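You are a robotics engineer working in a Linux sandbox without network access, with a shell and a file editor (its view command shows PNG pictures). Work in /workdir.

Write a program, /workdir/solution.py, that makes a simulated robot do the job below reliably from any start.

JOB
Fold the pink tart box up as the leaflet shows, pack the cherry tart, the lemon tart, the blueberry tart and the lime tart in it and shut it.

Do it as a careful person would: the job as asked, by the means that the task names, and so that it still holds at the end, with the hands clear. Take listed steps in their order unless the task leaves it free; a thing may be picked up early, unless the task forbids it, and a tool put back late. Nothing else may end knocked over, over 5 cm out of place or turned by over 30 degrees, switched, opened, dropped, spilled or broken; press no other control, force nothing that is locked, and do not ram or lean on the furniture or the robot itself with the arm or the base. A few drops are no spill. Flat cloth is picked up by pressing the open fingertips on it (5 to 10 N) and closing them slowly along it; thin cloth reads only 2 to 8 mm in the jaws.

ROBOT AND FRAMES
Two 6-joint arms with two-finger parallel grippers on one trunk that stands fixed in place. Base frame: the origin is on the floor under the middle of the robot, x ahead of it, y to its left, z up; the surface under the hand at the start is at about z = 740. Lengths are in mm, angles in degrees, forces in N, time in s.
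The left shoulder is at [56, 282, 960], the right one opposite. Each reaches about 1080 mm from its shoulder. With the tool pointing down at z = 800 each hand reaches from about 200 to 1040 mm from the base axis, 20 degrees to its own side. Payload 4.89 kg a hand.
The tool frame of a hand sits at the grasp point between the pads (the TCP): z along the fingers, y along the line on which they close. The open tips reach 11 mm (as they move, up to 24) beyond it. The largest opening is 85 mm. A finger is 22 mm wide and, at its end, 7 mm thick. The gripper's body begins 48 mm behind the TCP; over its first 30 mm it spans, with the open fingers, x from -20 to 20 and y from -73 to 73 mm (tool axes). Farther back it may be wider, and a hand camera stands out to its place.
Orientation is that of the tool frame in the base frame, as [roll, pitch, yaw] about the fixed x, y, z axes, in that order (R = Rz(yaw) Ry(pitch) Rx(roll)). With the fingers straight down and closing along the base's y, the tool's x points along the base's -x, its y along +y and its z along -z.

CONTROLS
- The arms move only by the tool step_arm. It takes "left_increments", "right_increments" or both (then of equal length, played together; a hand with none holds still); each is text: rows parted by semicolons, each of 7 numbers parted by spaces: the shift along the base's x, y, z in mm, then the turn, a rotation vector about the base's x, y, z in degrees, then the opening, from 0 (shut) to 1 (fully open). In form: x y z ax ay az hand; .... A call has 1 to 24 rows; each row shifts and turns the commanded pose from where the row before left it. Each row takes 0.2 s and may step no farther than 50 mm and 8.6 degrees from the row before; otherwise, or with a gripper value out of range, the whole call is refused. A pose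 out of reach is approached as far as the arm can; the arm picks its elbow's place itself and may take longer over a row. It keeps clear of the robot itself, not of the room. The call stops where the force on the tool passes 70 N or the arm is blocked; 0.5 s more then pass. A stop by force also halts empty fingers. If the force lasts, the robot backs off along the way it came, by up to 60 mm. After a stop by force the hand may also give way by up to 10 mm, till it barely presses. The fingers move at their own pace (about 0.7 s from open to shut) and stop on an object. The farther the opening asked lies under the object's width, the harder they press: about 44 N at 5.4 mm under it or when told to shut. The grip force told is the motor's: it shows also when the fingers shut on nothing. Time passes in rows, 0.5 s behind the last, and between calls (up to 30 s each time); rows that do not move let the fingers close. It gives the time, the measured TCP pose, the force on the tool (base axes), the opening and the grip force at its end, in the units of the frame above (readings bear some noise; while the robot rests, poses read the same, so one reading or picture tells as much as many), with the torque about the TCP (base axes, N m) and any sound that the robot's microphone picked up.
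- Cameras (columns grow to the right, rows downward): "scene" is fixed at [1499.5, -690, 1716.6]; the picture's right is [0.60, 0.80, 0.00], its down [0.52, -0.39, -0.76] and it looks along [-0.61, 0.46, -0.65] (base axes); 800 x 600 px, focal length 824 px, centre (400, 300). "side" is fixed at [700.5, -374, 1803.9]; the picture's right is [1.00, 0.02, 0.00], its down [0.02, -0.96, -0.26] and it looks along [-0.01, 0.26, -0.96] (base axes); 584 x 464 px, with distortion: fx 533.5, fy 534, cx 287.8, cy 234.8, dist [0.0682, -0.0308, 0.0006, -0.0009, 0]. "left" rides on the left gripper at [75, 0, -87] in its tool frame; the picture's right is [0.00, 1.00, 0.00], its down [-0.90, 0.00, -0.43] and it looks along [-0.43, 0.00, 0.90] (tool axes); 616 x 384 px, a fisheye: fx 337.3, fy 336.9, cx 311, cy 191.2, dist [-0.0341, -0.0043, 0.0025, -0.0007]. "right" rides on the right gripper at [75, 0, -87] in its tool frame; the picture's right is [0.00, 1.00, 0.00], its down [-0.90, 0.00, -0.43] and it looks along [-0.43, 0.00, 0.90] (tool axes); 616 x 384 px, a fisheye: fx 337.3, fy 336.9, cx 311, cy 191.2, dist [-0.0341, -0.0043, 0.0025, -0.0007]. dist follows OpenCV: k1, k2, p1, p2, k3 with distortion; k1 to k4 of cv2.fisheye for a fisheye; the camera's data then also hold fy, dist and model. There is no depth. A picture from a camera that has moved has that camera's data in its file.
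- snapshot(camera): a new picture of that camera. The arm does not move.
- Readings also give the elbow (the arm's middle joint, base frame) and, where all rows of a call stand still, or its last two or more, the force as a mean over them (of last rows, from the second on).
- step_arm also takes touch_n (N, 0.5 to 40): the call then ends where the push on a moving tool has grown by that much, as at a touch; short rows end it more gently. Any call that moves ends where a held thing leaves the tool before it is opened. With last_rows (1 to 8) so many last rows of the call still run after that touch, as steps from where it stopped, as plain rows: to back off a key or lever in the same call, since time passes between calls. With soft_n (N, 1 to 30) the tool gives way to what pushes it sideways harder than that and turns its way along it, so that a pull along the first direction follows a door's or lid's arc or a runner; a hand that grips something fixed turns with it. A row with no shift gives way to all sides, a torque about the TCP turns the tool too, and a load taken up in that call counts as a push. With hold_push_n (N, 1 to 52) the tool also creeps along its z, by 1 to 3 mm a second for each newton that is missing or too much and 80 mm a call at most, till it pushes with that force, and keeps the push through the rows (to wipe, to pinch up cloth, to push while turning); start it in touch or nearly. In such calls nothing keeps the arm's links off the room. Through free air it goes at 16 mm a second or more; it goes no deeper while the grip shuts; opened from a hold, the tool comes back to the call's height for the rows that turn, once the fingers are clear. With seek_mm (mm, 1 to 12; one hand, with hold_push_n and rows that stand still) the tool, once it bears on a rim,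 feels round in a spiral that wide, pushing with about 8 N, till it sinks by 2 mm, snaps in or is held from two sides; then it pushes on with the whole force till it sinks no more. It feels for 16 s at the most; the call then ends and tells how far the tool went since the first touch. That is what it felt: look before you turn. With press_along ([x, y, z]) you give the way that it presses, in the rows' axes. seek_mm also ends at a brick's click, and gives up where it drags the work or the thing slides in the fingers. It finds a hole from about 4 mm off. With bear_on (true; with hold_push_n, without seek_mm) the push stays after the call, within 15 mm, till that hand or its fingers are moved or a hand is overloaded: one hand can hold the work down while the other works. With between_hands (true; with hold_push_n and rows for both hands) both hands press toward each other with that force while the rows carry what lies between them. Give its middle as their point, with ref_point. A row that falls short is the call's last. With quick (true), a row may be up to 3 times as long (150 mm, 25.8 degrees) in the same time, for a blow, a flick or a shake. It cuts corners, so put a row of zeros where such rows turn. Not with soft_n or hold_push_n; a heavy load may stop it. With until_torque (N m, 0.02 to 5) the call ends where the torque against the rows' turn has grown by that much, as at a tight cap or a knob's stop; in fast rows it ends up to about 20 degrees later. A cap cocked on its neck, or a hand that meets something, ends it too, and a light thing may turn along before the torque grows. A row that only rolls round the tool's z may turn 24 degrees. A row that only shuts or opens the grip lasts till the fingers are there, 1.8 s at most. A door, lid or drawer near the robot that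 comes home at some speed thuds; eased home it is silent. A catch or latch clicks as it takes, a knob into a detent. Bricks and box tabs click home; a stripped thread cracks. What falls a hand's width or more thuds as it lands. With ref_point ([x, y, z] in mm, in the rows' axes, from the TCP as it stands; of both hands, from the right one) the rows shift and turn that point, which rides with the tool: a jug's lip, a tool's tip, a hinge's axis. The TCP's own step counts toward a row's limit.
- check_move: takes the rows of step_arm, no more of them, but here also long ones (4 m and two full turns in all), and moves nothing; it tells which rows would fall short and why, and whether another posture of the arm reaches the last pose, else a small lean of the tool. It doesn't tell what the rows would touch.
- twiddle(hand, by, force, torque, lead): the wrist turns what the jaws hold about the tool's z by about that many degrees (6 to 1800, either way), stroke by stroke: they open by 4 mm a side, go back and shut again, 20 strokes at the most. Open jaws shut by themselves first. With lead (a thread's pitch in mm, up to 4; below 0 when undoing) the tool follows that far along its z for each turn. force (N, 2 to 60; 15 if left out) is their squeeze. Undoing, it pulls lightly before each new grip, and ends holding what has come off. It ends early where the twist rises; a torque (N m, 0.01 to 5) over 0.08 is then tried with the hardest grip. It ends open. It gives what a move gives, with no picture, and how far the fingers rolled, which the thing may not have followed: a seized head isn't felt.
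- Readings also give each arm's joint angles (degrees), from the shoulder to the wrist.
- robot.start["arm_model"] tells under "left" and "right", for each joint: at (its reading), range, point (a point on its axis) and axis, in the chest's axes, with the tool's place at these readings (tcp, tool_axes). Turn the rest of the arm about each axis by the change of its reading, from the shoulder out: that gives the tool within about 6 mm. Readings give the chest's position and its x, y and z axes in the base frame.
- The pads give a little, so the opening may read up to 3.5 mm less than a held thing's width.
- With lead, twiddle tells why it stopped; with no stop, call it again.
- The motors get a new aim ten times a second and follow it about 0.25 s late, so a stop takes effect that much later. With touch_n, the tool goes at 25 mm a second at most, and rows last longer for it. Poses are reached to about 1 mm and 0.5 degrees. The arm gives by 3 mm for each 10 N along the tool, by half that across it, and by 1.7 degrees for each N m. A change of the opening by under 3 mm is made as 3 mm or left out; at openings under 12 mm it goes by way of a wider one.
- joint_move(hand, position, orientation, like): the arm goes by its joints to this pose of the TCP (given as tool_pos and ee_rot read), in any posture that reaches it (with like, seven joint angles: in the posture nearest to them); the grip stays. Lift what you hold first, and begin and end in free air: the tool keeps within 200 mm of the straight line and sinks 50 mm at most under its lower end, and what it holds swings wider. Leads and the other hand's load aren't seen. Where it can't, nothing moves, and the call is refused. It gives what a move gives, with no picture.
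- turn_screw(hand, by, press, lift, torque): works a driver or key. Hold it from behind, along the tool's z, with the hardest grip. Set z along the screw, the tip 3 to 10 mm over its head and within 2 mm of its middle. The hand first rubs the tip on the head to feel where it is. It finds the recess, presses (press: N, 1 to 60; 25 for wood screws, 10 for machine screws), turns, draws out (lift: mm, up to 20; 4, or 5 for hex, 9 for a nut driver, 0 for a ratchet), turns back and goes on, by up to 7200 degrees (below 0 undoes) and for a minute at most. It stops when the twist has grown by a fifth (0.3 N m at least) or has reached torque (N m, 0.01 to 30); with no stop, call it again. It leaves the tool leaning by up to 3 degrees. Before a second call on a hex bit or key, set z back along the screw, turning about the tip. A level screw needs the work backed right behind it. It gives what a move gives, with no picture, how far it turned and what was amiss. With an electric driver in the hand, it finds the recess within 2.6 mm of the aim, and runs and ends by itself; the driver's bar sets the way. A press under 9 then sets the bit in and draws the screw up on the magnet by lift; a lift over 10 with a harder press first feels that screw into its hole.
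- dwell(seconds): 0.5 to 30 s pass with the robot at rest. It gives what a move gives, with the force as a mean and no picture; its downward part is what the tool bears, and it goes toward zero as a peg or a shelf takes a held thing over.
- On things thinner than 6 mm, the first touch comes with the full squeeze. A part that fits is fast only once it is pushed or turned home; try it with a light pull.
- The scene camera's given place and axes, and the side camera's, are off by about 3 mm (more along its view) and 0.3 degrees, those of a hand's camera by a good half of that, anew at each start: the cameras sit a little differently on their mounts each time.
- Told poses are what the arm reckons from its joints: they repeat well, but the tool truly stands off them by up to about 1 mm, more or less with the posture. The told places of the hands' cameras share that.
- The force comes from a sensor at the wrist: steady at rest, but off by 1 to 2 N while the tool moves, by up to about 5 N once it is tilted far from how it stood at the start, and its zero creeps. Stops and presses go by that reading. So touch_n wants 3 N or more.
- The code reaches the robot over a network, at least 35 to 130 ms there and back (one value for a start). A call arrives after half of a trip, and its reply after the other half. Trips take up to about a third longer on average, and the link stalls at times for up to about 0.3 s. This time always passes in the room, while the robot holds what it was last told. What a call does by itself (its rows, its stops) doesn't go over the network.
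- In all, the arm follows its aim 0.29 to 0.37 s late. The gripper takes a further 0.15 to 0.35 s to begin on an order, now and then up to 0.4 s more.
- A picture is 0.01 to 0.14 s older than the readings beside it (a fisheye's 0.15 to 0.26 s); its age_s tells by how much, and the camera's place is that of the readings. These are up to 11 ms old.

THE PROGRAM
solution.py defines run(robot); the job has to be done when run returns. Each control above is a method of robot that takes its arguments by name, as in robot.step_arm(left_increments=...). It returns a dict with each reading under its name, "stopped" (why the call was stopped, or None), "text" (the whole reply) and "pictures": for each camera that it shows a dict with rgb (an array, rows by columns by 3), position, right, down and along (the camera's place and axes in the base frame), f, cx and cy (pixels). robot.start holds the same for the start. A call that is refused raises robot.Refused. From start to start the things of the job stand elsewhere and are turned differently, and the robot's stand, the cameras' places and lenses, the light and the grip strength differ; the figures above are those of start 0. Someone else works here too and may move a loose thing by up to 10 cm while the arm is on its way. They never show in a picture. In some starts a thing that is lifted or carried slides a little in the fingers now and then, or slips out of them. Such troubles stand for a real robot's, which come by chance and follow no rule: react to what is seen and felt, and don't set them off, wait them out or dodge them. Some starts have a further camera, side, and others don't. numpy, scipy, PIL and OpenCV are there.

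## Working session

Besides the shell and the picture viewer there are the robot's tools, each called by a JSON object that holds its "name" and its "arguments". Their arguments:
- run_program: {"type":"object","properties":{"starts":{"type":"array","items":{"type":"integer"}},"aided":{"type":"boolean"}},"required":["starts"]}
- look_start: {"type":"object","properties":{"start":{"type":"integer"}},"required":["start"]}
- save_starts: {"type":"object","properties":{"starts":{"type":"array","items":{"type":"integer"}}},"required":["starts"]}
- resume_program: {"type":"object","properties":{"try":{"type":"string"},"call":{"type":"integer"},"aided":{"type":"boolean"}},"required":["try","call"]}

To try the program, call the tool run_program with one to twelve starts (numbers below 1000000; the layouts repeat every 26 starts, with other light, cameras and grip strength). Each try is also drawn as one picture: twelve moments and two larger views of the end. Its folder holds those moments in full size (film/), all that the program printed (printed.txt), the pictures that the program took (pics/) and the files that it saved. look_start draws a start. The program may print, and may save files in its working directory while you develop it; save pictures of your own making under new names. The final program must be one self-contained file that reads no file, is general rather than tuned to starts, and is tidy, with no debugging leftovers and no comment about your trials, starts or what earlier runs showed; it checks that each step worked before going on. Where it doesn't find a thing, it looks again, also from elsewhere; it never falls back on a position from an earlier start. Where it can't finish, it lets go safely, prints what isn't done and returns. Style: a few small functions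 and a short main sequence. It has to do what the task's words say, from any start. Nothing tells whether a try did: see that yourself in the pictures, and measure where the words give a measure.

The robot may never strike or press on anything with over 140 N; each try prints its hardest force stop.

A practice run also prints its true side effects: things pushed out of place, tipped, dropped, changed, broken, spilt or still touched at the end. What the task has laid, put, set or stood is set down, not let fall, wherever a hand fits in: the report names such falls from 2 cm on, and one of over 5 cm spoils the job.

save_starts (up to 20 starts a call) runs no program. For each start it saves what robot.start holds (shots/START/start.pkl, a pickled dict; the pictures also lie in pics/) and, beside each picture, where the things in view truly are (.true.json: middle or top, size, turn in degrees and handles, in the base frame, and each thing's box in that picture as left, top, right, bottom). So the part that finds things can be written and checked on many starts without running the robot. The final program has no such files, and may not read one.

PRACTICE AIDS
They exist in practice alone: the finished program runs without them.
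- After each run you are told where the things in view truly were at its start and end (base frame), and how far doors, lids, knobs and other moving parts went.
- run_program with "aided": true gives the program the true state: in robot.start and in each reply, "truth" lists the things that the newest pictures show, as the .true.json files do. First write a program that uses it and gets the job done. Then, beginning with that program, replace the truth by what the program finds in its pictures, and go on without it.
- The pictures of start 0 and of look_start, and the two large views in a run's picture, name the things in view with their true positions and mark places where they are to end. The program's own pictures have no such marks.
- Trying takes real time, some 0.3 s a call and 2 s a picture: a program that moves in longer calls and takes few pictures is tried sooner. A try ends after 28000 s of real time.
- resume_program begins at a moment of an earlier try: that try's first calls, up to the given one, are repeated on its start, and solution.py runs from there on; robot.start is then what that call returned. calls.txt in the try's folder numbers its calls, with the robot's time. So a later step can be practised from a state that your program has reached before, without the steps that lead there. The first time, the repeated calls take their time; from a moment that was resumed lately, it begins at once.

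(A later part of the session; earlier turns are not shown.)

```bash
cd /workdir && sed -n 462,500p runs/112_start337/calls.txt; tail -3 runs/112_start337/calls.txt; ls runs/112_start337/film; cat src/a_geometry.py src/b_vision.py
```

```text
462 984.3 s step_arm
463 985.4 s step_arm
464 986.5 s step_arm
465 987.5 s step_arm
466 988.6 s step_arm
467 989.7 s step_arm
468 990.8 s step_arm
469 991.9 s step_arm
470 992.9 s step_arm
471 994.0 s step_arm
472 995.1 s step_arm
473 996.1 s step_arm
474 997.2 s step_arm
475 998.3 s step_arm
476 999.3 s step_arm
477 1000.4 s step_arm
478 1001.5 s step_arm
479 1002.6 s step_arm
480 1003.6 s step_arm
481 1004.7 s step_arm
482 1005.8 s step_arm
483 1006.8 s step_arm
484 1007.9 s step_arm
485 1009.0 s step_arm
486 1010.1 s step_arm
487 1011.1 s step_arm
488 1012.2 s step_arm
489 1013.3 s step_arm
490 1014.4 s step_arm
491 1015.4 s step_arm
492 1016.5 s step_arm
493 1017.6 s step_arm
494 1018.6 s step_arm
495 1019.7 s step_arm
496 1020.8 s step_arm
497 1021.9 s step_arm
498 1022.9 s step_arm
499 1024.0 s step_arm
500 1025.1 s step_arm
15854 17496.7 s step_arm
15855 17497.7 s step_arm
15856 17498.8 s step_arm
00_0s.png
01_295s.png
02_882s.png
03_2020s.png
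04_3052s.png
05_4603s.png
06_6265s.png
07_8974s.png
08_10469s.png
09_12857s.png
10_14997s.png
11_17499s.png
"""Fold the pink tart box, pack the four tarts in it and shut it.

A thing's pose is (x, y, heading). Its own frame has u along the heading, v to the left and z up
from the table. The box's frame lies in the middle of its floor, with u toward the lid.
"""
import contextlib
import itertools
import re

import cv2
import numpy as np
from scipy.optimize import linear_sum_assignment
from scipy.spatial import KDTree
from scipy.spatial.transform import Rotation

TABLE_Z = 740.0
LEFT, RIGHT = 1, -1
HAND = {LEFT: "left", RIGHT: "right"}


class Failed(Exception):
    """A step could not be done."""


class Slipped(Failed):
    """A move ended because the jaws seemed to lose what they held."""


# ---------------------------------------------------------------- geometry

def vec(*values):
    return np.array(values, float)


def sin(degrees):
    return np.sin(np.radians(degrees))


def cos(degrees):
    return np.cos(np.radians(degrees))


def norm(vectors):
    return np.sqrt(np.einsum("...i,...i", vectors, vectors))


def wrap(degrees):
    return (degrees + 180) % 360 - 180


def grid(*axes):
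    return np.array(list(itertools.product(*axes)), float)


def in_batches(function, rows, size=250):
    """A function's values for many rows, worked out with little memory."""
    return np.concatenate([function(rows[first:first + size]) for first in range(0, len(rows), size)], -1)


def to_world(pose, points):
    """Points of a thing's frame in the world's. Poses and points broadcast."""
    (x, y, heading), (u, v, z) = (np.moveaxis(np.asarray(a, float), -1, 0) for a in (pose, points))
    c, s = cos(heading), sin(heading)
    return np.stack(np.broadcast_arrays(x + c * u - s * v, y + s * u + c * v, z), -1)


def to_local(pose, points):
    return to_world(pose * vec(0, 0, -1), points - pose * vec(1, 1, 0))


def apart(pose, other):
    return norm(vec(*(pose - other)[:2], 3 * wrap(pose[2] - other[2])))


def outline(corners, z=0.0, spacing=14):
    """Points along a convex polygon's edges, and the same points moved 1 mm outward."""
    corners, rows = np.array(corners, float), []
    for a, b in zip(corners, np.roll(corners, -1, 0)):
        count = max(1, round(norm(b - a) / spacing))
        out = vec(b[1] - a[1], a[0] - b[0]) / norm(b - a)
        out *= np.sign(out @ (a - corners.mean(0)))
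        rows += [[[*p, z], [*p + out, z]] for p in a + np.outer(np.arange(count) + 0.5, b - a) / count]
    return np.array(rows)


def ring(radius, centre=(0, 0), count=12):
    angles = np.arange(count) * 360 / count
    return np.c_[cos(angles), sin(angles)] * radius + centre


# ---------------------------------------------------------------- the things

CARD, WALL, LID = 3.0, 50.8, 162.5
SIDE_V, EAR_U, FRONT_U, BACK_U, WING_V = 81.3, 83.3, -86.8, 87.0, 76.7
FLAP_U = BACK_U + WALL + LID


def strip(u0, half0, u1, half1):
    return [(u0, -half0), (u1, -half1), (u1, half1), (u0, half0)]


# name: (parent, a point of the crease, the way from the crease to the free edge, corners)
PANELS = {
    "front": (None, (FRONT_U, 0), (-1, 0), strip(FRONT_U, 83, -140, 83)),
    "inner wall": ("front", (-140, 0), (-1, 0), strip(-140, 78, -194, 78)),
    "back": (None, (BACK_U, 0), (1, 0), strip(BACK_U, 83, BACK_U + WALL, 83)),
    "lid": ("back", (BACK_U + WALL, 0), (1, 0), strip(BACK_U + WALL, 78, FLAP_U, 78)),
    "flap": ("lid", (FLAP_U, 0), (1, 0), strip(FLAP_U, 72, 345, 61)),
}
for _side, _name in HAND.items():
    PANELS[f"{_name} side"] = (None, (0, _side * SIDE_V), (0, _side), vec(1, _side) * [
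        (-EAR_U, SIDE_V), (EAR_U, SIDE_V), (EAR_U, 133), (-EAR_U, 133)])
    PANELS[f"{_name} wing"] = ("lid", (202, _side * WING_V), (0, _side), vec(1, _side) * [
        (144, 78), (155, 98), (190, 121), (279, 121), (295, 78)])
    for _end, _where in ((-1, "front"), (1, "back")):
        PANELS[f"{_name} {_where} ear"] = (f"{_name} side", (_end * EAR_U, 0), (_end, 0), vec(_end, _side) * [
            (EAR_U, 85), (142, 85), (142, 122), (122, 132), (EAR_U, 132)])


def panel_edges(name, folds):
    """A panel's outline in the box's frame, with the creases bent by the angles in folds."""
    edges = outline(PANELS[name][3], CARD).reshape(-1, 3)
    while name:
        parent, (u, v), (du, dv), _ = PANELS[name]
        crease = vec(u, v, CARD / 2)
        edges = crease + Rotation.from_rotvec(vec(dv, -du, 0) * folds.get(name, 0), degrees=True).apply(edges - crease)
        name = parent
    return edges.reshape(-1, 2, 3)


def box_edges(folds):
    return np.concatenate([panel_edges(name, folds) for name in PANELS])


# The leaflet's frame lies in the middle of its foot. The board leans toward +v.
BOARD_HALF, BOARD_LENGTH, BOARD_UP = 210, 305, vec(0, 0.495, 0.869)
LEAFLET_BASE = (-BOARD_HALF, 0), (BOARD_HALF, 200)
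DRAWINGS = [ring(29, (u, up), 8) for u in (-150, -50, 50, 151) for up in (140, 225)] + [
    [(69, 12), (133, 12), (133, 82), (69, 82)], [(-146, 45), (-94, 14), (-54, 52), (-105, 87)]]
LEAFLET_EDGES = np.concatenate([outline(d) for d in DRAWINGS])[..., :2] @ [(1, 0, 0), BOARD_UP]

# The table's frame lies in its near right corner.
TABLE_EDGES = np.array([e for e in outline([(0, 0), (900, 0), (900, 500), (0, 500)], spacing=25) if min(e[0, :2]) == 0])

TART_RADIUS, TART_GRIP = 27.5, 49.5
TART_RINGS = np.array([[(*p, z) for p in ring(r, count=16)]  # from the filling over the crust to the ground
                       for r, z in ((7, 18), (13, 18), (18, 18), (25, 18), (30, 18), (28, 0), (43, 9))])
CRUST = (0.87, 0.72, 0.5)  # colours are relative to the table's
FILLINGS = {"cherry": (0.82, 0.55, 0.45), "lemon": (1.03, 0.98, 0.55),
            "blueberry": (0.7, 0.6, 0.65), "lime": (0.8, 1.05, 0.55)}


# ---------------------------------------------------------------- seeing

FAINT, CLEAR = 0.3, 0.75  # likenesses to a tart


class View:
    """A picture, with its colours taken relative to the table's."""

    def __init__(self, picture):
        self.camera = picture
        rgb = cv2.GaussianBlur(picture["rgb"].astype(np.float32), (0, 0), 0.8)
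        r, g, b = cv2.split(rgb)
        magenta = (r + b - 2 * g) / (r + g + b + 30)
        lit = (r > 0.7 * np.percentile(r, 97)) & (g > 0.65 * np.percentile(g, 97)) & (r > g - 3)
        wood = lit & (magenta < np.percentile(magenta[lit], 8) + 0.015)
        magenta -= np.median(magenta[wood])
        colour = rgb / np.median(rgb[wood], axis=0)
        vivid = np.clip((255 - np.median(b[wood])) / 70, 0.1, 1)  # overexposure pales the card, even to white
        warm = np.log(np.sqrt(colour[..., 0] + 0.1) / (colour[..., 2] + 0.3))
        soft = lambda excess: np.clip(excess * 25, -1, 1) * np.clip((colour[..., 0] - 0.2) * 8, 0, 1)
        self.layers = {"colour": colour, "bright": np.clip((colour[..., 0] - 0.58) * 8, -1, 1),
                       "pink": soft(magenta - 0.065), "crust": soft(warm - cv2.GaussianBlur(warm, (0, 0), 6)),
                       "card": soft(np.maximum(magenta / vivid - 0.065, (b - 251) / 80))}

    def project(self, points):
        c = self.camera
        rays = (points + vec(0, 0, TABLE_Z) - c["position"]) @ np.transpose([c["right"], c["down"], c["along"]])
        x, y, z = np.moveaxis(rays, -1, 0)
        x, y, k = x / np.maximum(z, 1), y / np.maximum(z, 1), c.get("dist")
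        r2 = x * x + y * y + 1e-12
        if c.get("model") == "fisheye":
            angle = np.arctan(np.sqrt(r2))
            scale = angle * np.polyval([*k[::-1], 1], angle ** 2) / np.sqrt(r2)
            x, y = x * scale, y * scale
        elif k is not None:
            scale = np.polyval([k[4], k[1], k[0], 1], np.minimum(r2, 1))
            x, y = x * scale, y * scale
        return c["f"] * x + c["cx"] - 0.5, c.get("fy", c["f"]) * y + c["cy"] - 0.5

    def sample(self, layer, points):
        """A layer's values at a table (rows by columns) of world points; 0 outside the picture."""
        return cv2.remap(self.layers[layer], *np.float32(self.project(points)), cv2.INTER_LINEAR)


def contrast(views, layer, edges, poses, reach):
    """For each pose, how clearly the layer is set inside the edges and clear outside them."""
    step = (edges[:, 1] - edges[:, 0]) * reach
    inside, outside = (to_world(poses[:, None], edges[:, 0] + k * step) for k in (-1, 1))
    return np.mean([np.minimum(v.sample(layer, inside), -v.sample(layer, outside)).clip(0) for v in views], (0, 2))


def fit(views, layer, edges, poses, step):
    """Narrow a grid of poses, step mm apart, down to the one that fits best; gives it and its score."""
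    around = grid(*[(-1, 0, 1)] * 3) * vec(1, 1, 0.25)
    while True:
        scores = in_batches(lambda some: contrast(views, layer, edges, some, max(step, 1.2)), poses)
        if step < 0.4:
            pose = poses[scores.argmax()]
            return pose, max(contrast([view], layer, edges, pose[None], 2.5)[0] for view in views)
        step /= 2
        best = poses[np.argsort(-scores)[:40 if step > 2 else 4]]
        poses = np.unique((best[:, None] + around * step).reshape(-1, 3), axis=0)


def fit_card(views, edges, poses, step):
    """The better of two fits: to what is plainly pink, and to what may be card paled by overexposure."""
    return max((fit(views, layer, edges, poses, step) for layer in ("pink", "card")), key=lambda result: result[1])


def poses_around(pose, span_u, span_v, span_heading, step):
    spans = (span_u, step), (span_v, step), (span_heading, step / 4)
    offsets = grid(*(np.arange(-(span // k), span // k + 1) * k for span, k in spans))
    return to_world(pose, offsets) + vec(0, 0, pose[2])


def unlike(seen, colour, strengths):
    """How far colours are from one that glare may pale and shade deepen. Hue counts more than brightness."""
    return np.min([norm((seen - 1 + k * (1 - vec(*colour))) @ (np.eye(3) - 0.17)).mean(1) for k in strengths], 0)


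def likeness(view, spots):
    """How like each kind of tart each spot looks: a filling, a crust, and a pale or pink ground round it."""
    points = spots[:, None] + TART_RINGS.reshape(-1, 3)
    colours = view.sample("colour", points).reshape(len(spots), -1, 16, 3)
    pink, crust = (view.sample(layer, points).reshape(len(spots), -1, 16) for layer in ("pink", "crust"))
    colours[:, -1][pink[:, -1] > 0] = 1
    colours /= np.median(colours[:, -1, :, 0], 1).clip(0.5)[:, None, None, None]
    quarters = colours[:, :3].reshape(-1, 3, 4, 4, 3).mean((1, 3))
    warmth = np.log((colours[..., 0] + 0.15) / (colours[..., 2] + 0.15))
    warmer = (warmth[:, 3] - np.median(warmth[:, -1:], 2)).clip(0, 0.3)
    rim = 1.5 * warmer + 0.9 * (crust[:, 3] - crust[:, 4:6].min(1)) - 0.5 * pink[:, 3].clip(0)
    ground = (1 - colours[:, -1].min(2)).clip(0.15, 0.6).mean(1)
    shape = rim.mean(1) - unlike(colours[:, 3], CRUST, (1, 1.5)) - ground
    return np.array([shape - 1.5 * unlike(quarters, filling, (0.5, 1, 1.6)) for filling in FILLINGS.values()])


def tarts_in(views, spots):
    """The places near the spots that look at least faintly like a tart, each with its likeness to every kind."""
    kinds_at = lambda places: in_batches(lambda some: np.max([likeness(view, some) for view in views], 0), places)
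    likely = spots[np.argsort(-kinds_at(spots).max(0))[:len(spots) // 30]]
    places = np.unique((likely[:, None] + grid(range(-3, 4), range(-3, 4), [0])).reshape(-1, 3), axis=0)
    kinds, found = kinds_at(places), []
    while kinds.max() > FAINT:
        index = kinds.max(0).argmax()
        found.append((places[index], dict(zip(FILLINGS, kinds[:, index]))))
        kinds[:, norm(places - places[index]) < 45] = -1
    return found
```

View /workdir/runs/112_start337/film.png

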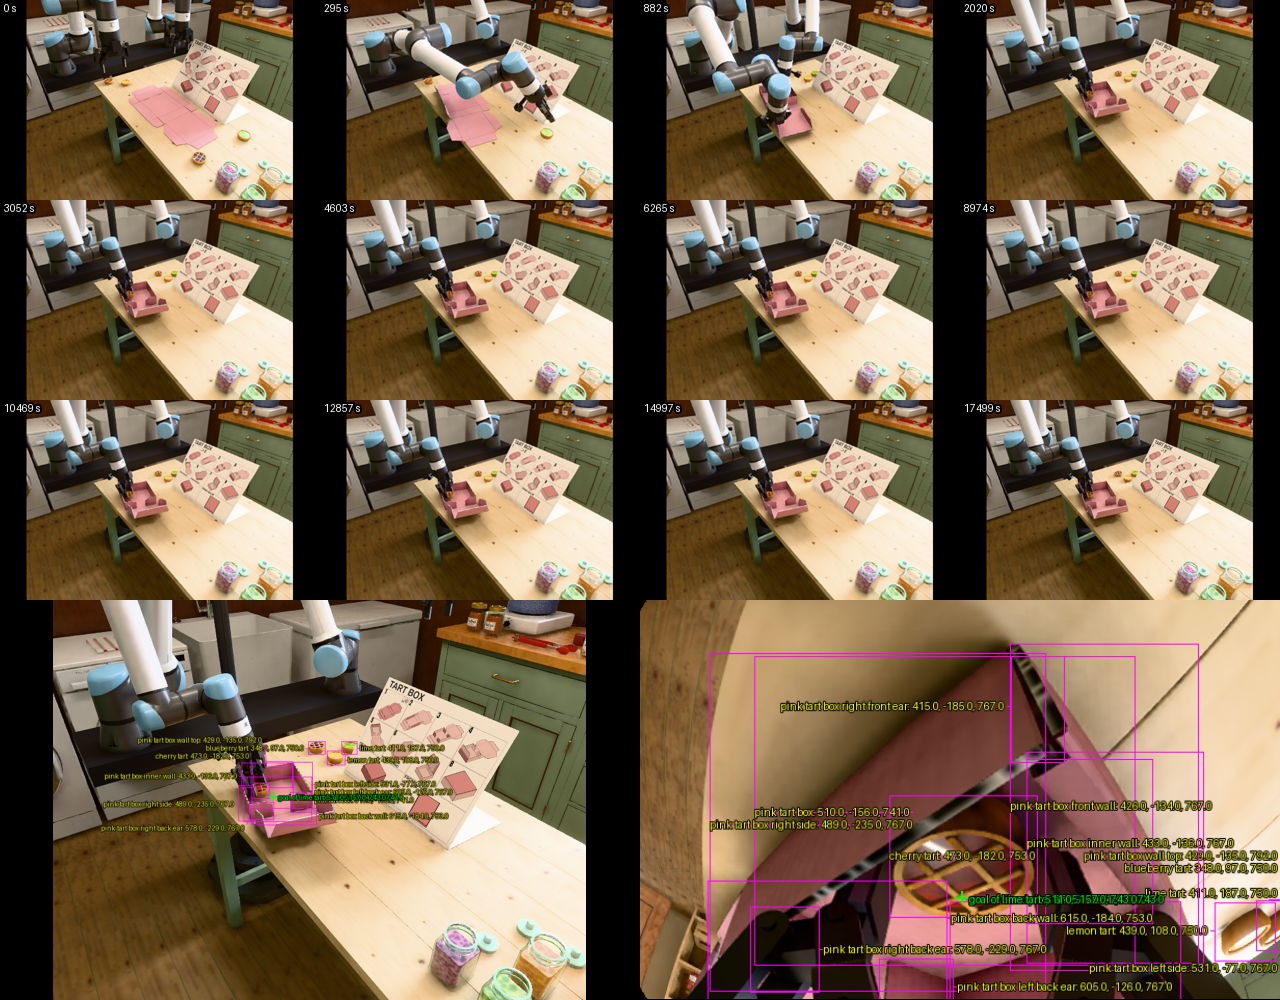

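```bash
cd /workdir && cat src/c_arms.py src/d_plan.py src/f_find.py
```

```text
# ---------------------------------------------------------------- the arms' reach

DOWN = Rotation.from_euler("y", 180, degrees=True)
FINGERTIP = vec(0, 0, 24)  # from the TCP
WRIST = vec(0, 0, -266)  # from the fingertip
TRUNK_EDGE = vec(185, 0, 88)  # of the room that the robot keeps clear round its trunk
NEAR, FAR, FARTHEST = 885, 1020, 1084  # how far from its shoulder a hand gets at a tart: upright, tilted, almost flat
BEYOND = 22  # how much farther its fingertips still get on the crust
OVER_TART, LOW, HIGH = 26, 100, 340  # heights that clear a tart, the box's walls and the leaflet


def aim(u, v, z, yaw=0, lean=(0, 0), opening=0):
    """A hand's pose: the place of the shut fingertips, the way its top leans in degrees, and its
    yaw, which is 0 with the camera toward -u."""
    return vec(u, v, z, *lean, yaw, opening)


def beside(side, u, v, z, out=0, forward=0, opening=0):
    """An aim with the camera turned to the hand's own side, so that both hands fit side by side."""
    return aim(u, v, z, -90 * side, (forward, side * out), opening)


def parked(side):
    return aim(410, 520 * side, HIGH + 20, opening=85)


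def placed(frame, aims):
    """Aims of a thing's frame in the world's."""
    aims, spin = np.asarray(aims), frame * vec(0, 0, 1)
    tips = to_world(frame, aims[..., :3])
    return np.concatenate([tips, to_world(spin, aims[..., 3:6]) + spin, aims[..., 6:] + 0 * tips[..., :1]], -1)


def orientation(aims):
    lean = Rotation.from_rotvec(np.cross([0, 0, 1], aims[..., 3:6]), degrees=True)
    return lean * Rotation.from_rotvec(aims[..., 3:6] * vec(0, 0, 1), degrees=True) * DOWN


def shoulder(side):
    return vec(60, 420 * side, 220)


def distance(side, points):
    return norm((points - shoulder(side))[..., :2])


def bearing(vectors):
    return np.degrees(np.arctan2(vectors[..., 1], vectors[..., 0]))


def swing(side, aims):
    """The bearing of the plane in which the arm bends."""
    span = (aims[:, :3] + orientation(aims).apply(WRIST) - shoulder(side))[:, :2]
    return bearing(span) + side * np.degrees(np.arcsin(134 / norm(span).clip(135)))


def unwound(side, aims):
    """The aims, with whole turns added to their yaws so that these lie in the wrist's range."""
    aims = np.array(aims)
    aims[:, 5] -= 360 * np.round((aims[:, 5] - swing(side, aims)) / 360)
    return aims


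def arm_shape(side, aims):
    """For each aim: balls that cover the arm (centres, radii), and what it has to spare
    before it is stretched out, folded up, at the end of its wrist's turn or at the trunk."""
    turn, tips, jaw, plane, up = orientation(aims), aims[:, :3], aims[:, 6] / 2, swing(side, aims), vec(0, 0, 1)
    wrist = tips + turn.apply(WRIST)
    ahead = np.c_[cos(plane), sin(plane), 0 * plane]
    out = side * np.cross(up, ahead)
    link = side * np.cross(turn.apply(up), out)
    link /= norm(link)[:, None]
    cuff = wrist - 100 * link + 127 * out
    stretch = norm(cuff - shoulder(side))
    bend = np.arccos(((stretch ** 2 + 425 ** 2 - 392 ** 2) / (850 * stretch)).clip(-1, 1))
    rise = np.arcsin((cuff - shoulder(side))[:, 2] / stretch) + bend
    elbow = shoulder(side) + 425 * (np.cos(rise)[:, None] * ahead + np.sin(rise)[:, None] * up)
    tool = lambda x, y, z: tips + turn.apply(np.stack(np.broadcast_arrays(x, y, z), -1))
    limbs = [(shoulder(side) - 138 * out, elbow - 138 * out, 68), (elbow, cuff, 40),
             (cuff + 20 * out, wrist - 100 * link, 40), (wrist - 120 * link, wrist, 42),
             (tool(0, 0, -286), tool(0, 0, -120), 43),
             (tool(0, -40 - jaw / 4, -94), tool(0, 40 + jaw / 4, -94), 23), (tool(0, 0, -120), tool(75, 0, -120), 28),
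             (tool(0, -jaw, -12), tool(0, jaw, -12), 14), (tool(0, -jaw - 8, -50), tool(0, jaw + 8, -50), 10),
             (elbow - 190 * out, elbow, 59)]
    centres = np.concatenate([np.linspace(a, b, 5, axis=1) for a, b, _ in limbs], 1)
    trunk = (centres[:, 10:25] - TRUNK_EDGE)[..., ::2].max(2).min(1) - 42
    spare = [2 * (816 - stretch), stretch - 170, 5 * (175 - abs(wrap(aims[:, 5] - plane))), trunk]
    return centres, np.repeat([radius for *_, radius in limbs], 5), spare


def board_gap(leaflet, points):
    """The distance to the leaflet's board and the space under it."""
    local = to_local(leaflet, points)
    local[..., 2] = np.maximum(local[..., 2], (local[..., 1] / BOARD_UP[1]).clip(0, BOARD_LENGTH) * BOARD_UP[2])
    up = (local @ BOARD_UP).clip(0, BOARD_LENGTH)[..., None] * BOARD_UP
    return norm(local - up - local.clip(-BOARD_HALF, BOARD_HALF) * vec(1, 0, 0))


def arm_room(side, aims, leaflet, obstacles=()):
    """For each aim, the mm to spare before the arm runs out of reach or meets the leaflet or an obstacle."""
    centres, radii, spare = arm_shape(side, aims.reshape(-1, 7))
    gaps = board_gap(leaflet, centres)
    if len(obstacles):
        gaps = np.minimum(gaps, KDTree(obstacles).query(centres, distance_upper_bound=120)[0] - 2)
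    return np.min([*spare, (gaps - radii).min(1)], 0).reshape(aims.shape[:-1])


def arms_apart(left_aims, right_aims):
    (left, radii, _), (right, _, _) = arm_shape(LEFT, left_aims), arm_shape(RIGHT, right_aims)
    radii[[0, 3, 4]] += 20, 20, 40  # the robot keeps farther from its shoulders and elbows
    return np.min([(norm(left[:, [ball]] - right) - radii).min(1) - radius for ball, radius in enumerate(radii)], 0)


def room_to_rise(side, aims):
    """How far an arm stays from the other, parked one as it comes down to the aims or leaves them."""
    other = parked(-side)[None]
    return np.min([arms_apart(*(aims + aim(0, 0, z), other)[::side]) for z in (10, 130, 240, HIGH)], 0)


def above(side, pose, height):
    """The aim raised to a height, and drawn in as far as the arm's reach asks."""
    if height <= pose[2]:
        return pose
    inward = aim(*(shoulder(side) - pose[:3])[:2], 0)
    poses = pose + aim(0, 0, height - pose[2]) + np.outer(np.arange(0, 0.4, 0.004), inward)
    return poses[np.argmax(arm_shape(side, poses)[2][0] > 10)]


# ---------------------------------------------------------------- planning

MIDDLE = vec(75, 0, 0)  # of the flat blank
CRAMPED_AIMS = np.array([
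    (beside(LEFT, 0, 151, 0), beside(RIGHT, 0, -151, 0)),
    (beside(LEFT, 110, 115, 26, 5), beside(RIGHT, 0, -40, 0, 10)),
    (beside(LEFT, -110, 115, 26, 5), beside(RIGHT, 0, -40, 0, 10)),
    (beside(LEFT, 202, 142, 0), beside(RIGHT, -125, -110, 26, 5)),
    (beside(LEFT, 202, 54, 0), beside(RIGHT, 202, -142, 0)),
    (beside(LEFT, 68, 0, 0, 19, 13), aim(-150, -50, LOW)),
    (beside(LEFT, 68, 0, 0, 19, 13), aim(-214, 0, 30)),
    (beside(LEFT, 68, 0, 0, 19, 13), beside(RIGHT, -183, 0, 8, 0, -30)),
    (beside(LEFT, 68, 0, 0, 19, 13), beside(RIGHT, -75, 0, 71)),
    (beside(LEFT, 60, -125, 40, 25, 15), beside(RIGHT, -68, 0, 61, 0, -8)),
    (beside(LEFT, 60, -125, LOW, 25, 15), aim(-214, 0, 0)),
    (beside(LEFT, 190, 20, 0, 10), aim(363, -10, 0, 180)),
    (aim(-100, 0, 35, 0, (-30, 10)), aim(343, 0, 20)),
    (aim(-100, 0, 60, 0, (-8, 0)), beside(RIGHT, 48, 0, 68, 10))])


def outside(pose, points, low, high):
    """How far the points lie outside a rectangle in a thing's frame."""
    local = to_local(pose, points)[..., :2]
    return norm(local - local.clip(low, high))


def best(choices, margins, enough, cost, what):
    """The choice with the widest margins; among those that have enough, the cheapest."""
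    margin = np.min(margins, 0)
    index = np.where(margin < 0, -np.inf, np.minimum(margin, enough) - cost).argmax()
    if margin[index] < 0:
        raise Failed(f"no room {what}")
    return choices[index]


def plan_work_pose(table, leaflet):
    """Where both arms get at all of the blank."""
    offsets = grid(range(150, 440, 15), range(90, 280, 15), range(-20, 31, 4))
    poses = to_world(table, offsets) + table * vec(0, 0, 1)
    borne = to_local(table, to_world(poses[:, None], [(-130, -90, 0), (-130, 90, 0), (280, -70, 0)]))
    poses = poses[borne[..., :2].min((1, 2)) > 0]
    margins = []
    for left, right in CRAMPED_AIMS:
        left, right = placed(poses, left), placed(poses, right)
        margins += [arm_room(LEFT, left, leaflet), arm_room(RIGHT, right, leaflet), arms_apart(left, right)]
    return best(poses, margins, 40, -np.minimum(margins, 80).mean(0), "to fold the box")


def slide(start, goal, count=12):
    """The blank's poses as it slides from start to goal, turning about its middle."""
    goal = vec(*goal[:2], start[2] + wrap(goal[2] - start[2]))
    middles = np.linspace(*(to_world(p, MIDDLE) + p * vec(0, 0, 1) for p in (start, goal)), count)
    return to_world(middles, -MIDDLE) + middles * vec(0, 0, 1)


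def plan_hauls(table, box, work):
    """The blank's stops on its way to the work pose. A half turn is made at the table's edge."""
    if abs(wrap(box[2] - work[2])) < 80:
        return [work]
    pivot = to_world(table, [to_local(table, work)[0] + MIDDLE[0], 90, table[2]])
    stops = [pivot + vec(0, 0, turn) for turn in (170, 85)]
    return [to_world(stop, vec(0, 0, stop[2]) - MIDDLE) for stop in stops] + [work]


def plan_hold(rig, side, pose):
    """A holding hand's pose, leant as far as it takes to clear the leaflet and the other arm."""
    leans = grid(*[[0]] * 3, range(-30, 16, 5), range(-25, 26, 5), [0], [0])
    aims = placed(rig.frame, pose + leans)
    margins = [arm_room(side, aims + aim(0, 0, z), rig.leaflet) for z in (-10, 30)]
    for v in (58, 151):
        other = placed(rig.frame, [beside(-side, pose[0], -side * v, 20)])
        margins.append(arms_apart(*(aims, other)[::side]) + 10)
    return best(pose + leans, margins, 20, abs(leans).sum(1) / 4, "to hold the box")


def off_the_way(sweep, spots):
    """The room that tarts at these spots leave to the blank on its way, and to the hands at its end."""
    return np.minimum(outside(sweep[:, None], spots, (-180, -125), (330, 125)).min(0) - 44,
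                      outside(sweep[-1], spots, (-225, -165), (375, 165)) - 29)


def tart_aims(spots, yaws, tilts):
    """Open jaws round tarts. The hand tilts toward its camera, so both pads stay level."""
    x, y, z = np.transpose(spots)
    z = z + 2 + 9 * sin(abs(tilts))
    return np.stack(np.broadcast_arrays(x, y, z, -tilts * cos(yaws), -tilts * sin(yaws), yaws, 72), -1)


def plan_grip(rig, side, name, *spots):
    """The yaw (against the arm's bearing) and the least tilt with which a hand gets at a tart, and at the spots."""
    grips, margins = grid(range(-180, 181, 5), (0, 15, 25, 35, -45, -52)), []
    for place in (rig.tarts[name], *spots):
        aims = gripping(side, place, grips.T)
        margins += [arm_room(side, aims, rig.leaflet, rig.obstacles(name)) - 6, room_to_rise(side, aims) - 6]
    return best(grips, margins, 25, abs(grips) @ (0.01, 0.4), "to grip the tart")


def gripping(side, spots, grip):
    """A hand's aims at tarts. They fall short of those that lie a little too far."""
    way, short = bearing(spots - shoulder(side)), np.clip(distance(side, spots) - FARTHEST, 0, BEYOND)
    return tart_aims(spots - np.transpose([short * cos(way), short * sin(way), 0 * way]), grip[0] + way, grip[1])


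def plan_spot(rig, name, grip, sweep):
    """Where the right hand sets a tart down: out of the way and near, or failing that, where it can take it anew.
    A hand that lies almost flat only draws the tart in a little."""
    flat = grip[1] < 0
    spots = to_world(rig.table, grid(range(50, 950, 10), range(50, 560, 10), [0]))
    spots = spots[distance(RIGHT, spots) < (FAR if flat or rig.stops else NEAR - 20)]
    aims, far = gripping(RIGHT, spots, grip), distance(RIGHT, spots) > NEAR - 20
    intrusion = (12 - off_the_way(sweep, spots)).clip(0)
    spots[intrusion > 0, 2] = CARD
    margins = [norm(spots - tart) - 70 for tart in rig.other_tarts(name)] + [
        outside(rig.leaflet, spots, *LEAFLET_BASE) - 50, room_to_rise(RIGHT, aims) - 12,
        arm_room(RIGHT, aims, rig.leaflet, rig.obstacles(name)) - 6,
        arm_room(RIGHT, gripping(RIGHT, spots, (0, 35 * (far | flat))), rig.leaflet) - 6]
    cost = norm(spots - to_world(sweep[-1], [-100, 200, 0])) + 500 * far + 1200 * (intrusion > 0) + 30 * intrusion
    return best(spots, margins, 15, (norm(spots - rig.tarts[name]) if flat else cost) / 25, "to put the tart aside")


def on_board(up, opening=0, lift=0):
    """Jaws astride the leaflet's board, in the leaflet's frame."""
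    return aim(*BOARD_UP * up + vec(0, 0, lift), 0, (0, 30), opening)


def plan_handover(rig, name):
    """Where the right arm can take a tart over from the left, and where the leaflet is out of the left's way."""
    tart, obstacles = rig.tarts[name], rig.obstacles(name)
    if distance(LEFT, tart) > FARTHEST + BEYOND:
        raise Failed(f"the {name} tart is out of reach")
    spots = tart + grid(range(-200, 1, 10), range(-200, 41, 10), [CARD])
    margins = [arm_room(RIGHT, gripping(RIGHT, spots, (-170, -52)), rig.leaflet, obstacles) - 10,
               outside(rig.leaflet, spots, *LEAFLET_BASE) - 35, norm(spots[:, None] - obstacles).min(1) - 45]
    spot = best(spots, margins, 20, abs(spots - tart) @ (0.02, 0.1, 0), "to hand the tart over")
    stands = poses_around(to_world(rig.leaflet, [0, -180, rig.leaflet[2]]), 160, 180, 25, 20)
    centres, radii, _ = arm_shape(LEFT, gripping(LEFT, np.array([tart, spot]), (165, -52)))
    obstacles = np.vstack([rig.obstacles(), spot + TART_RINGS[4]])
    margins = [(board_gap(stands[:, None, None], centres) - radii).min((1, 2)) - 8,
               outside(stands[:, None], obstacles, *LEAFLET_BASE).min(1) - 5,
               arm_shape(LEFT, placed(stands, on_board(BOARD_LENGTH + 40)))[2][0],
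               to_local(rig.table, stands)[:, 1] - 30]
    over_tarts = outside(np.linspace(rig.leaflet, stands, 8)[:, :, None], obstacles, *LEAFLET_BASE).min((0, 2)) < 10
    return spot, best(stands, margins, 25, norm(stands - rig.leaflet) / 50 + 22 * over_tarts, "to move the leaflet")


def plan_route(rig, side, name, start, goal):
    """Aims that carry a tart by way of one corner: over the table, round the leaflet, and as low as may be."""
    (start, goal), obstacles = unwound(side, [start, goal]), rig.obstacles(name)
    corners = (start + goal) / 2 + grid(*[range(-400, 401, 50)] * 2, *[[0]] * 5)
    corners = corners[(outside(rig.table, corners[:, :3], (30, 30), (900, 600)) == 0)
                      & (arms_apart(*(corners, parked(-side)[None])[::side]) > 30)]
    routes = np.concatenate([np.linspace(a, b, 40, axis=1) for a, b in ((start, corners), (corners, goal))], 1)
    for route in routes:
        gaps = norm(route[:, None, :2] - obstacles[:, :2]) - 41
        route[:, 2] = start[2] + (obstacles[:, 2] - 2.5 * gaps.clip(0)).max(1, initial=8) + 10
    margins = [arm_room(side, routes[:, 5:-5:3], rig.leaflet, obstacles).min(1),
               board_gap(rig.leaflet, routes[..., :3]).min(1) - TART_RADIUS]
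    cost = (norm(np.diff(routes[..., :2], axis=1)) * routes[:, 1:, 2] ** 2).sum(1) / 60000
    route = best(routes, margins, 15, cost, "to carry the tart")
    route = route[np.unique(norm(np.diff(route[:, :3], axis=0)).cumsum() // 14, return_index=True)[1]]
    route[:-1, 2] = np.maximum(route[:-1, 2], route[1:, 2])  # the arm cuts corners, so it rises early
    return [start, *route, goal + aim(0, 0, 20)]


# ---------------------------------------------------------------- finding things

STRAY = 135  # how far a tart may be from where it was last seen
VIEWPOINTS = [[aim(150, 150, 0), aim(400, 100, 0, 45), aim(750, 220, 0, 165, (-40, -24))],
              [aim(600, 200, 0), aim(150, 100, 0, 70)], [aim(650, 50, 0, 60), aim(300, 250, 0, -30)]]


def look_round(rig):
    """Yields ever more pictures of the table, taken from one place after another."""
    views = []
    rig.park(LEFT)
    for poses in VIEWPOINTS:
        for pose in placed(rig.table, poses):
            rig.travel(RIGHT, above(RIGHT, pose + aim(0, 0, 0, opening=85), HIGH))
            views += rig.look("right")
        yield views
        views += rig.look("scene")


def update_tarts(rig, views, spots, lost=()):
    """Note where the tarts are seen, telling them apart by their last places and their fillings. Gives their names."""
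    for tart in rig.packed:
        spots = spots[norm(spots - tart) > 45]
    names, seen = list(rig.tarts), {}
    moved = lambda name, place: STRAY if name in lost else min(norm(place - rig.tarts[name]), STRAY)
    found = [(place, kinds) for place, kinds in tarts_in(views, spots)
             if max(kinds.values()) > CLEAR or any(moved(name, place) < 15 for name in names)]
    costs = [[moved(name, place) / STRAY - kinds[name] for place, kinds in found] for name in names]
    for row, column in zip(*linear_sum_assignment(costs)):
        name, (place, _) = names[row], found[column]
        if name in lost or moved(name, place) < STRAY:
            seen[name] = place
    rig.tarts.update(seen)
    return set(seen)


def tarts_round(rig, side, place):
    return update_tarts(rig, rig.look(HAND[side]), place + grid(*[range(-STRAY, STRAY, 5)] * 2, [0]))


def find_tarts(rig, rounds, names):
    spots = to_world(rig.table, grid(range(20, 1000, 6), range(20, 620, 6), [0]))
    spots = spots[(np.minimum(distance(LEFT, spots), distance(RIGHT, spots)) < FARTHEST + 45)
                  & (outside(rig.leaflet, spots, (-BOARD_HALF, 0), (BOARD_HALF, 500)) > 10)]
    for views in rounds:
        if update_tarts(rig, views, spots, names) >= set(names):
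            return
    raise Failed("not all tarts were found")


def survey(rig):
    """Find the table, the blank, the leaflet and the tarts, and choose where to fold."""
    for side in HAND:
        rig.travel(side, aim(430, 420 * side, HIGH + 20, opening=85))
    first = rig.look("scene", "left", "right")
    rig.table, _ = fit(first, "bright", TABLE_EDGES, poses_around(vec(300, -200, 0), 260, 400, 64, 24), 24)
    rounds = look_round(rig)
    for views in rounds:
        rig.table, table = fit(first + views, "bright", TABLE_EDGES, poses_around(rig.table, 200, 200, 24, 24), 24)
        middle, left = (to_world(rig.table, [440, v, rig.table[2]]) for v in (230, 400))
        rig.box, box = fit_card(first + views, box_edges({})[::2], poses_around(middle, 260, 230, 180, 32), 32)
        rig.leaflet, leaflet = fit(first[1:] + views, "pink", LEAFLET_EDGES, poses_around(left, 320, 130, 24, 16), 16)
        if table > 0.15 and box > 0.08 and leaflet > 0.04:
            find_tarts(rig, itertools.chain([views], rounds), list(rig.tarts))
            rig.work_pose = plan_work_pose(rig.table, rig.leaflet)
            rig.stops = plan_hauls(rig.table, rig.box, rig.work_pose)
            return
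    raise Failed("the table, the blank or the leaflet was not found")


def fit_leaflet(rig, views, span=128):
    """The leaflet's pose, or None if it isn't seen."""
    pose, score = fit(views, "pink", LEAFLET_EDGES, poses_around(rig.leaflet, 160, span, 32, 16), 16)
    return pose if score > 0.045 else None


def locate_leaflet(rig):
    rig.park(LEFT)
    rig.travel(RIGHT, parked(RIGHT) + aim(0, 0, 0, 60, (-10, -20)))
    pose = fit_leaflet(rig, rig.look("scene", "right"), 400)
    P('leaflet', pose, TR.get('box leaflet', {}).get('centre'), TR.get('box leaflet', {}).get('yaw'))
    if pose is None:
        raise Failed("the leaflet was not found")
    rig.leaflet = pose


def overview(rig, side=RIGHT):
    """The right hand's picture of the box from above one of its sides."""
    rig.rise(RIGHT)
    rig.park(LEFT)
    rig.travel(RIGHT, above(RIGHT, placed(rig.frame, beside(side, 75, 50 * side, 0, opening=85)), 190))
    return rig.look("right")


def fit_box(rig, views):
    pose, score = fit_card(views, box_edges(rig.folds), poses_around(rig.box, 120, 120, 24, 12), 12)
    if score < 0.04:
        raise Failed("the box was not found")
    return pose


def locate_box(rig):
    """Find the box, if need be from its other side and from afar. Gives the pictures."""
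    views = overview(rig)
    try:
        rig.box = fit_box(rig, views)
    except Failed:
        views = overview(rig, LEFT) + rig.look("scene")
        rig.box = fit_box(rig, views)
    return views


def check_unmoved(rig, side):
    seen = fit_box(rig, rig.look(HAND[side]))
    P('hold', 'seen', to_local(rig.box, seen)[:2].round(1), (seen - rig.box)[2].round(1))
    if norm(seen - rig.box) > 14:
        raise Failed("the box has moved")


def true_up(rig):
    """The camera's error turns with the hand, so two pictures of the box half a turn apart tell it."""
    first, second = (fit_box(rig, overview(rig, side)) for side in (LEFT, RIGHT))
    if norm(first - second) > 20:
        raise Failed("the box has moved")
    rig.camera_shift += rig.turn(RIGHT).inv().apply((first - second) * vec(0.5, 0.5, 0))
    rig.box = (first + second) / 2


def confirm(rig, folds, side=RIGHT):
    """Take note of new folds, if the card is no longer seen where it was."""
    views, before = overview(rig, side), rig.folds
    rig.folds = {**before, **folds}
    rig.box = fit_box(rig, views)
    for name in folds:
        old, new = box_edges({**rig.folds, name: 0}), box_edges(rig.folds)
        moved = norm(new - old)[:, 0] > 15
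        was, now = (contrast(views, "card", edges[moved], rig.box[None], 3)[0] for edges in (old, new))
        P('confirm', name, '%.2f %.2f' % (was, now), 'err', (to_local(rig.box, tbox())[:2].round(1), wrap(tbox()[2] - rig.box[2]).round(1)) if 'box' in TR else '')
        if was > now + 0.12:
            rig.folds = before
            raise Failed(f"the {name} is not folded")


def check_shut(rig):
    """Seen from over its right side, a shut box shows no card beyond its walls."""
    rim = outline(strip(FRONT_U - 1.5, SIDE_V, BACK_U + 1.5, SIDE_V), WALL + CARD, 21)
    rim[:len(rim) // 4, :, 2] = 0
    views = overview(rig)
    rig.box, _ = fit_card(views, rim, poses_around(rig.box, 120, 120, 24, 12), 12)
    beyond = views[0].sample("pink", to_world(rig.box, rim[:, 0] + 6 * (rim[:, 1] - rim[:, 0])).reshape(4, -1, 3))
    P('shut', beyond.mean(1), to_local(rig.box, tbox())[:2] if 'box' in TR else '')
    if beyond.mean(1).max() > 0:
        raise Failed("the lid stands out beyond the walls")
```

```bash
cd /workdir && sed -n 425,465p runs/112_start337/calls.txt; cat t36.py; cat lp.py; cat B R F L; cat harness.py
```

```text
425 937.0 s step_arm
426 942.5 s step_arm
427 945.5 s step_arm
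428 947.8 s step_arm
429 948.9 s step_arm
430 950.0 s step_arm
431 951.0 s step_arm
432 952.1 s step_arm
433 953.2 s step_arm
434 954.2 s step_arm
435 955.3 s step_arm
436 956.4 s step_arm
437 957.5 s step_arm
438 958.5 s step_arm
439 959.6 s step_arm
440 960.7 s step_arm
441 961.8 s step_arm
442 962.8 s step_arm
443 963.9 s step_arm
444 965.0 s step_arm
445 966.0 s step_arm
446 967.1 s step_arm
447 968.2 s step_arm
448 969.3 s step_arm
449 970.4 s step_arm
450 971.4 s step_arm
451 972.5 s step_arm
452 973.6 s step_arm
453 974.6 s step_arm
454 975.8 s step_arm
455 976.8 s step_arm
456 977.9 s step_arm
457 979.0 s step_arm
458 980.0 s step_arm
459 981.1 s step_arm
460 982.2 s step_arm
461 983.3 s step_arm
462 984.3 s step_arm
463 985.4 s step_arm
464 986.5 s step_arm
465 987.5 s step_arm
from lp import *
d='runs/%s/pics/'%sys.argv[1]; a,b=int(sys.argv[2]),int(sys.argv[3])
for f in sorted(glob.glob(d+'*right.png')):
    n=int(f.split('/')[-1][:3])
    if a<=n<=b:
        p=load(f); R=np.array([p['right'],p['down'],p['along']]).T; Rt=np.array([[0,1,0],[-.9,0,-.43],[-.43,0,.9]]).T
        T=R@np.linalg.inv(Rt); tip=np.array(p['position'])+T@vec(-75,0,111)-vec(0,0,740)
        found=tarts_in([View(p)],tip*vec(1,1,0)+grid(*[range(-160,160,5)]*2,[0]))
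        print(n,tip.round(),'tilt %d'%np.degrees(np.arccos(min(1,-T[2,2]/norm(T[:,2])))),'yaw %d'%bearing(-T[:,0]),*['%s(%d,%d)%.1f'%(max(k,key=k.get)[:3],*pl[:2],max(k.values())) for pl,k in found])
import pickle,sys,glob,json,numpy as np,cv2
TR={}; P=lambda *a,**k:0
exec(''.join(open(f).read() for f in sorted(glob.glob('/workdir/src/*.py'))))
L=pickle.load(open('/workdir/layouts.pkl','rb'))
def load(f):
    p=json.load(open(f[:-4]+'.json')); p['rgb']=cv2.imread(f)[...,::-1].copy(); return p
def grey(a): return np.dstack([np.uint8(np.clip((a+1)*127,0,255))]*3)
def sheet(ims,cols,name='v.png',scale=1):
    ims=[cv2.resize(i,(int(616*scale),int(384*scale)),interpolation=cv2.INTER_AREA) for i in ims]
    while len(ims)%cols: ims.append(0*ims[0])
    cv2.imwrite(name,np.vstack([np.hstack(ims[i:i+cols]) for i in range(0,len(ims),cols)]))
def snaps(d):
    """call number -> picture file"""
    calls=[int(l.split()[0]) for l in open(d+'/calls.txt') if 'snapshot' in l]
    files=[f for f in sorted(glob.glob(d+'/pics/*.png'),key=lambda f:int(f.split('/')[-1].split('_')[0])) if not f.split('/')[-1].startswith('000')]
    return dict(zip(calls,files))
#!/bin/bash
cd /workdir; cat src/*.py harness.py $1 > solution.py; python3 -m py_compile solution.py
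#!/usr/bin/env python3
"""./R run_prefix step [until] : build for resuming at a step; ./R - 0 [until]: from the start"""
import sys,glob,pickle,os
out="QUIET=%s\n"%os.environ.get('Q',"('survey',)")
if sys.argv[1]!='-':
    d=sorted(glob.glob('/workdir/runs/%s*'%sys.argv[1]))[-1]; st=pickle.load(open(d+'/state.pkl','rb'))[int(sys.argv[2])]
    out+='RESUME=%r\n'%st; print(os.path.basename(d),'call',pickle.loads(st)[0])
if len(sys.argv)>3: out+='UNTIL=%s\n'%sys.argv[3]
open('/workdir/exp.py','w').write(out); os.system('/workdir/B exp.py')
if os.environ.get('ONE'):
    s=open('/workdir/solution.py').read(); open('/workdir/solution.py','w').write(s.replace('for _ in range(4):\n        try:','for _ in range(%s):\n        try:'%os.environ['ONE']))
#!/bin/bash
# final build: src without debug lines
cd /workdir; cat src/*.py | grep -v "^ *P('" > solution.py; python3 -m py_compile solution.py && grep -n "\bP(\|\bTR\b\|tbox\|ttart" solution.py; wc -l solution.py
#!/bin/bash
N=$(ls /workdir/runs | tail -1 | cut -c1-3); date
for D in /workdir/runs/${N}_*; do echo $D; grep -v "${2:-^hold\|^edge\|^confirm\|^hover}" $D/log.txt | tail -n ${1:-200} | cut -c1-210; done

# ======== dev harness
import pickle as _pk, sys as _sys, traceback as _tb
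WORLD=np.zeros(3); _LOG=open('log.txt','w'); TR={}; FRESH=set(); PICS=[]; _seen=set(); VERB=[1]; HF=[]
def _s(x):
    if isinstance(x,dict): return ' '.join(k[:3]+':'+_s(v) for k,v in x.items())
    if isinstance(x,(tuple,list)) or isinstance(x,np.ndarray) and x.ndim: return '('+' '.join(map(_s,x))+')'
    return '%.4g'%round(float(x),2) if isinstance(x,(float,np.floating,np.ndarray)) else str(x)
def P(*a,**k): print(*map(_s,a),**k,file=_LOG,flush=True)
_f=lambda v,k=0:' '.join('%.*f'%(k,x) for x in v)
_ab=lambda n:''.join(x[0] for x in n.split())
def tbox(): b=TR['box']; return vec(*b['centre'][:2],b['yaw']+90)
def ttart(n): return vec(*TR[n+' tart']['centre'][:2],0)
class Spy:
    n=0; rig=None
    def __init__(s,robot): s.r=robot; s.start=robot.start; s.Refused=robot.Refused; s.upd(s.start)
    def upd(s,r):
        FRESH.clear()
        for t in r.get('truth',[]):
            n=t['name'].replace('pink tart box','').strip() or 'box'; TR[n]=t; FRESH.add(n)
    def __getattr__(s,name):
        def call(**k):
            r=getattr(s.r,name)(**k); Spy.n+=1; s.upd(r)
            st=[f for f in _tb.extract_stack()[:-1] if f.name not in('move','work','<listcomp>','<lambda>')]
            if name=='snapshot': PICS.append((Spy.n,k['camera'],st[-2].name,r['pictures'][k['camera']],dict(TR)))
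            if name=='step_arm':
                rig=_sys._getframe(1).f_locals['self']; rig.reading=r; side=_sys._getframe(1).f_locals['side']; Spy.rig=rig
                if rig.holder==-side: HF.append(round(norm(rig.force(-side))))
                ex=[l[:160] for l in r['text'].split('\n') if not l.startswith(('t:','left_','right_','chest','left joints','right joints','stops so','hardest')) and ('as was asked' not in l) and 'touch_n' not in k]
                if r.get('heard'): ex.append(r['heard'])
                if ex and st[-1].name!='set_jaws' or VERB[0] and st[-1].name not in('rise','travel','set_jaws','carry','follow'):
                    fr=rig.box if rig.box is not None and _sys._getframe(2).f_code.co_name=='work' else WORLD
                    o=[Spy.n,st[-1].name,f"{HAND[side][0]}[{_f(to_local(fr,rig.tip(side)),1)}] w{rig.read(side,'gripper_width'):.0f}/{rig.read(side,'finger_force'):.1f} F[{_f(to_local(fr*vec(0,0,1),rig.read(side,'contact_force')))}]"]
                    if rig.holder==-side: o+=['H[%s|%s]'%(_f(rig.force(-side)),_f(to_local(fr,rig.tip(-side)),1))]
                    if 'box' in TR and fr is not WORLD:
                        o+=['|',_f([*to_local(fr,tbox())[:2],wrap(tbox()[2]-fr[2])]),'t%d'%TR['box']['tilt'] if TR['box']['tilt']>2 else '']
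                        for n,t in sorted(TR.items()):
                            if 'now' in t and n in FRESH and abs(t['now']-_last.get(n,0))>2.5: o.append(f"{_ab(n)}={t['now']:.0f}"); _last[n]=t['now']
                    P(*o,*ex)
            return r
        return call
_last={}; STATE={}; RESUME=None; UNTIL=None; QUIET=()
_attempt=attempt; _print=print
def print(*a,**k):
    _print(*a,**k)
    if not k: P('!!',Spy.n,*a)
def attempt(rig,step,*a):
    global RESUME
    if _sys._getframe(1).f_code.co_name!='run': return _attempt(rig,step,*a)
    if RESUME: Spy.n,k0,st=_pk.loads(RESUME); rig.__dict__.update(st); RESUME=None; attempt.k0=k0
    k=attempt.k=getattr(attempt,'k',-1)+1
    if k<getattr(attempt,'k0',0): return True
    STATE[k]=_pk.dumps((Spy.n,k,{x:y for x,y in rig.__dict__.items() if x not in('robot','reading')}),2); n0=Spy.n
    if UNTIL is not None and k>=UNTIL: return True
    VERB[0]=step.__name__ in QUIET.split() if isinstance(QUIET,str) else step.__name__ not in QUIET
    ok=_attempt(rig,step,*a)
    if Spy.n>n0: P('==',k,step.__name__,*a[:1],'from',n0,'t=%d'%rig.reading['t'],'H%d-%d'%(min(HF),max(HF)) if HF else '',*[f"{_ab(n)}={t['now']:.0f}" for n,t in sorted(TR.items()) if 'now' in t and abs(t['now']-_rest.get(n,0))>1.5])
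    HF.clear(); _rest.update({n:t['now'] for n,t in TR.items() if 'now' in t})
    return ok
_rest={}
def run(robot,_main=run):
    try: (globals().get('dev') or _main)(Spy(robot))
    except Exception: P(_tb.format_exc()[-900:])
    finally: _pk.dump(PICS,open('pics.pkl','wb')); _pk.dump(STATE,open('state.pkl','wb')); P('calls',Spy.n)
```

```bash
cd /workdir && sed -n 400,428p runs/112_start337/calls.txt | tr '\n' ';'; ls runs/112_start337/pics | grep png | tr '\n' ' ' | cut -c1-3000
```

```text
400 893.7 s step_arm;401 897.0 s step_arm;402 902.5 s step_arm;403 903.8 s step_arm;404 908.1 s step_arm;405 909.1 s dwell;406 909.2 s snapshot;407 911.9 s step_arm;408 913.0 s dwell;409 913.0 s snapshot;410 915.8 s step_arm;411 916.9 s dwell;412 916.9 s snapshot;413 922.1 s step_arm;414 923.2 s dwell;415 923.2 s snapshot;416 925.5 s step_arm;417 926.5 s dwell;418 926.6 s snapshot;419 927.9 s step_arm;420 929.6 s step_arm;421 931.3 s step_arm;422 932.8 s step_arm;423 934.5 s step_arm;424 935.7 s step_arm;425 937.0 s step_arm;426 942.5 s step_arm;427 945.5 s step_arm;428 947.8 s step_arm;000_left.png 000_right.png 000_scene.png 000_side.png 005_scene.png 006_left.png 007_right.png 012_right.png 016_right.png 020_right.png 025_right.png 029_right.png 034_right.png 050_right.png 054_right.png 061_right.png 081_right.png 085_right.png 096_right.png 101_right.png 106_right.png 109_right.png 113_right.png 129_right.png 135_right.png 138_right.png 151_right.png 155_right.png 158_right.png 175_right.png 181_right.png 184_right.png 200_right.png 204_right.png 209_left.png 226_right.png 229_right.png 235_left.png 253_right.png 256_right.png 262_right.png 281_right.png 286_right.png 292_right.png 353_right.png 359_right.png 379_right.png 382_right.png 388_left.png 411_right.png 414_right.png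 420_right.png 437_right.png 440_right.png 446_right.png 457_right.png 460_right.png 463_right.png 466_right.png 469_right.png 
```

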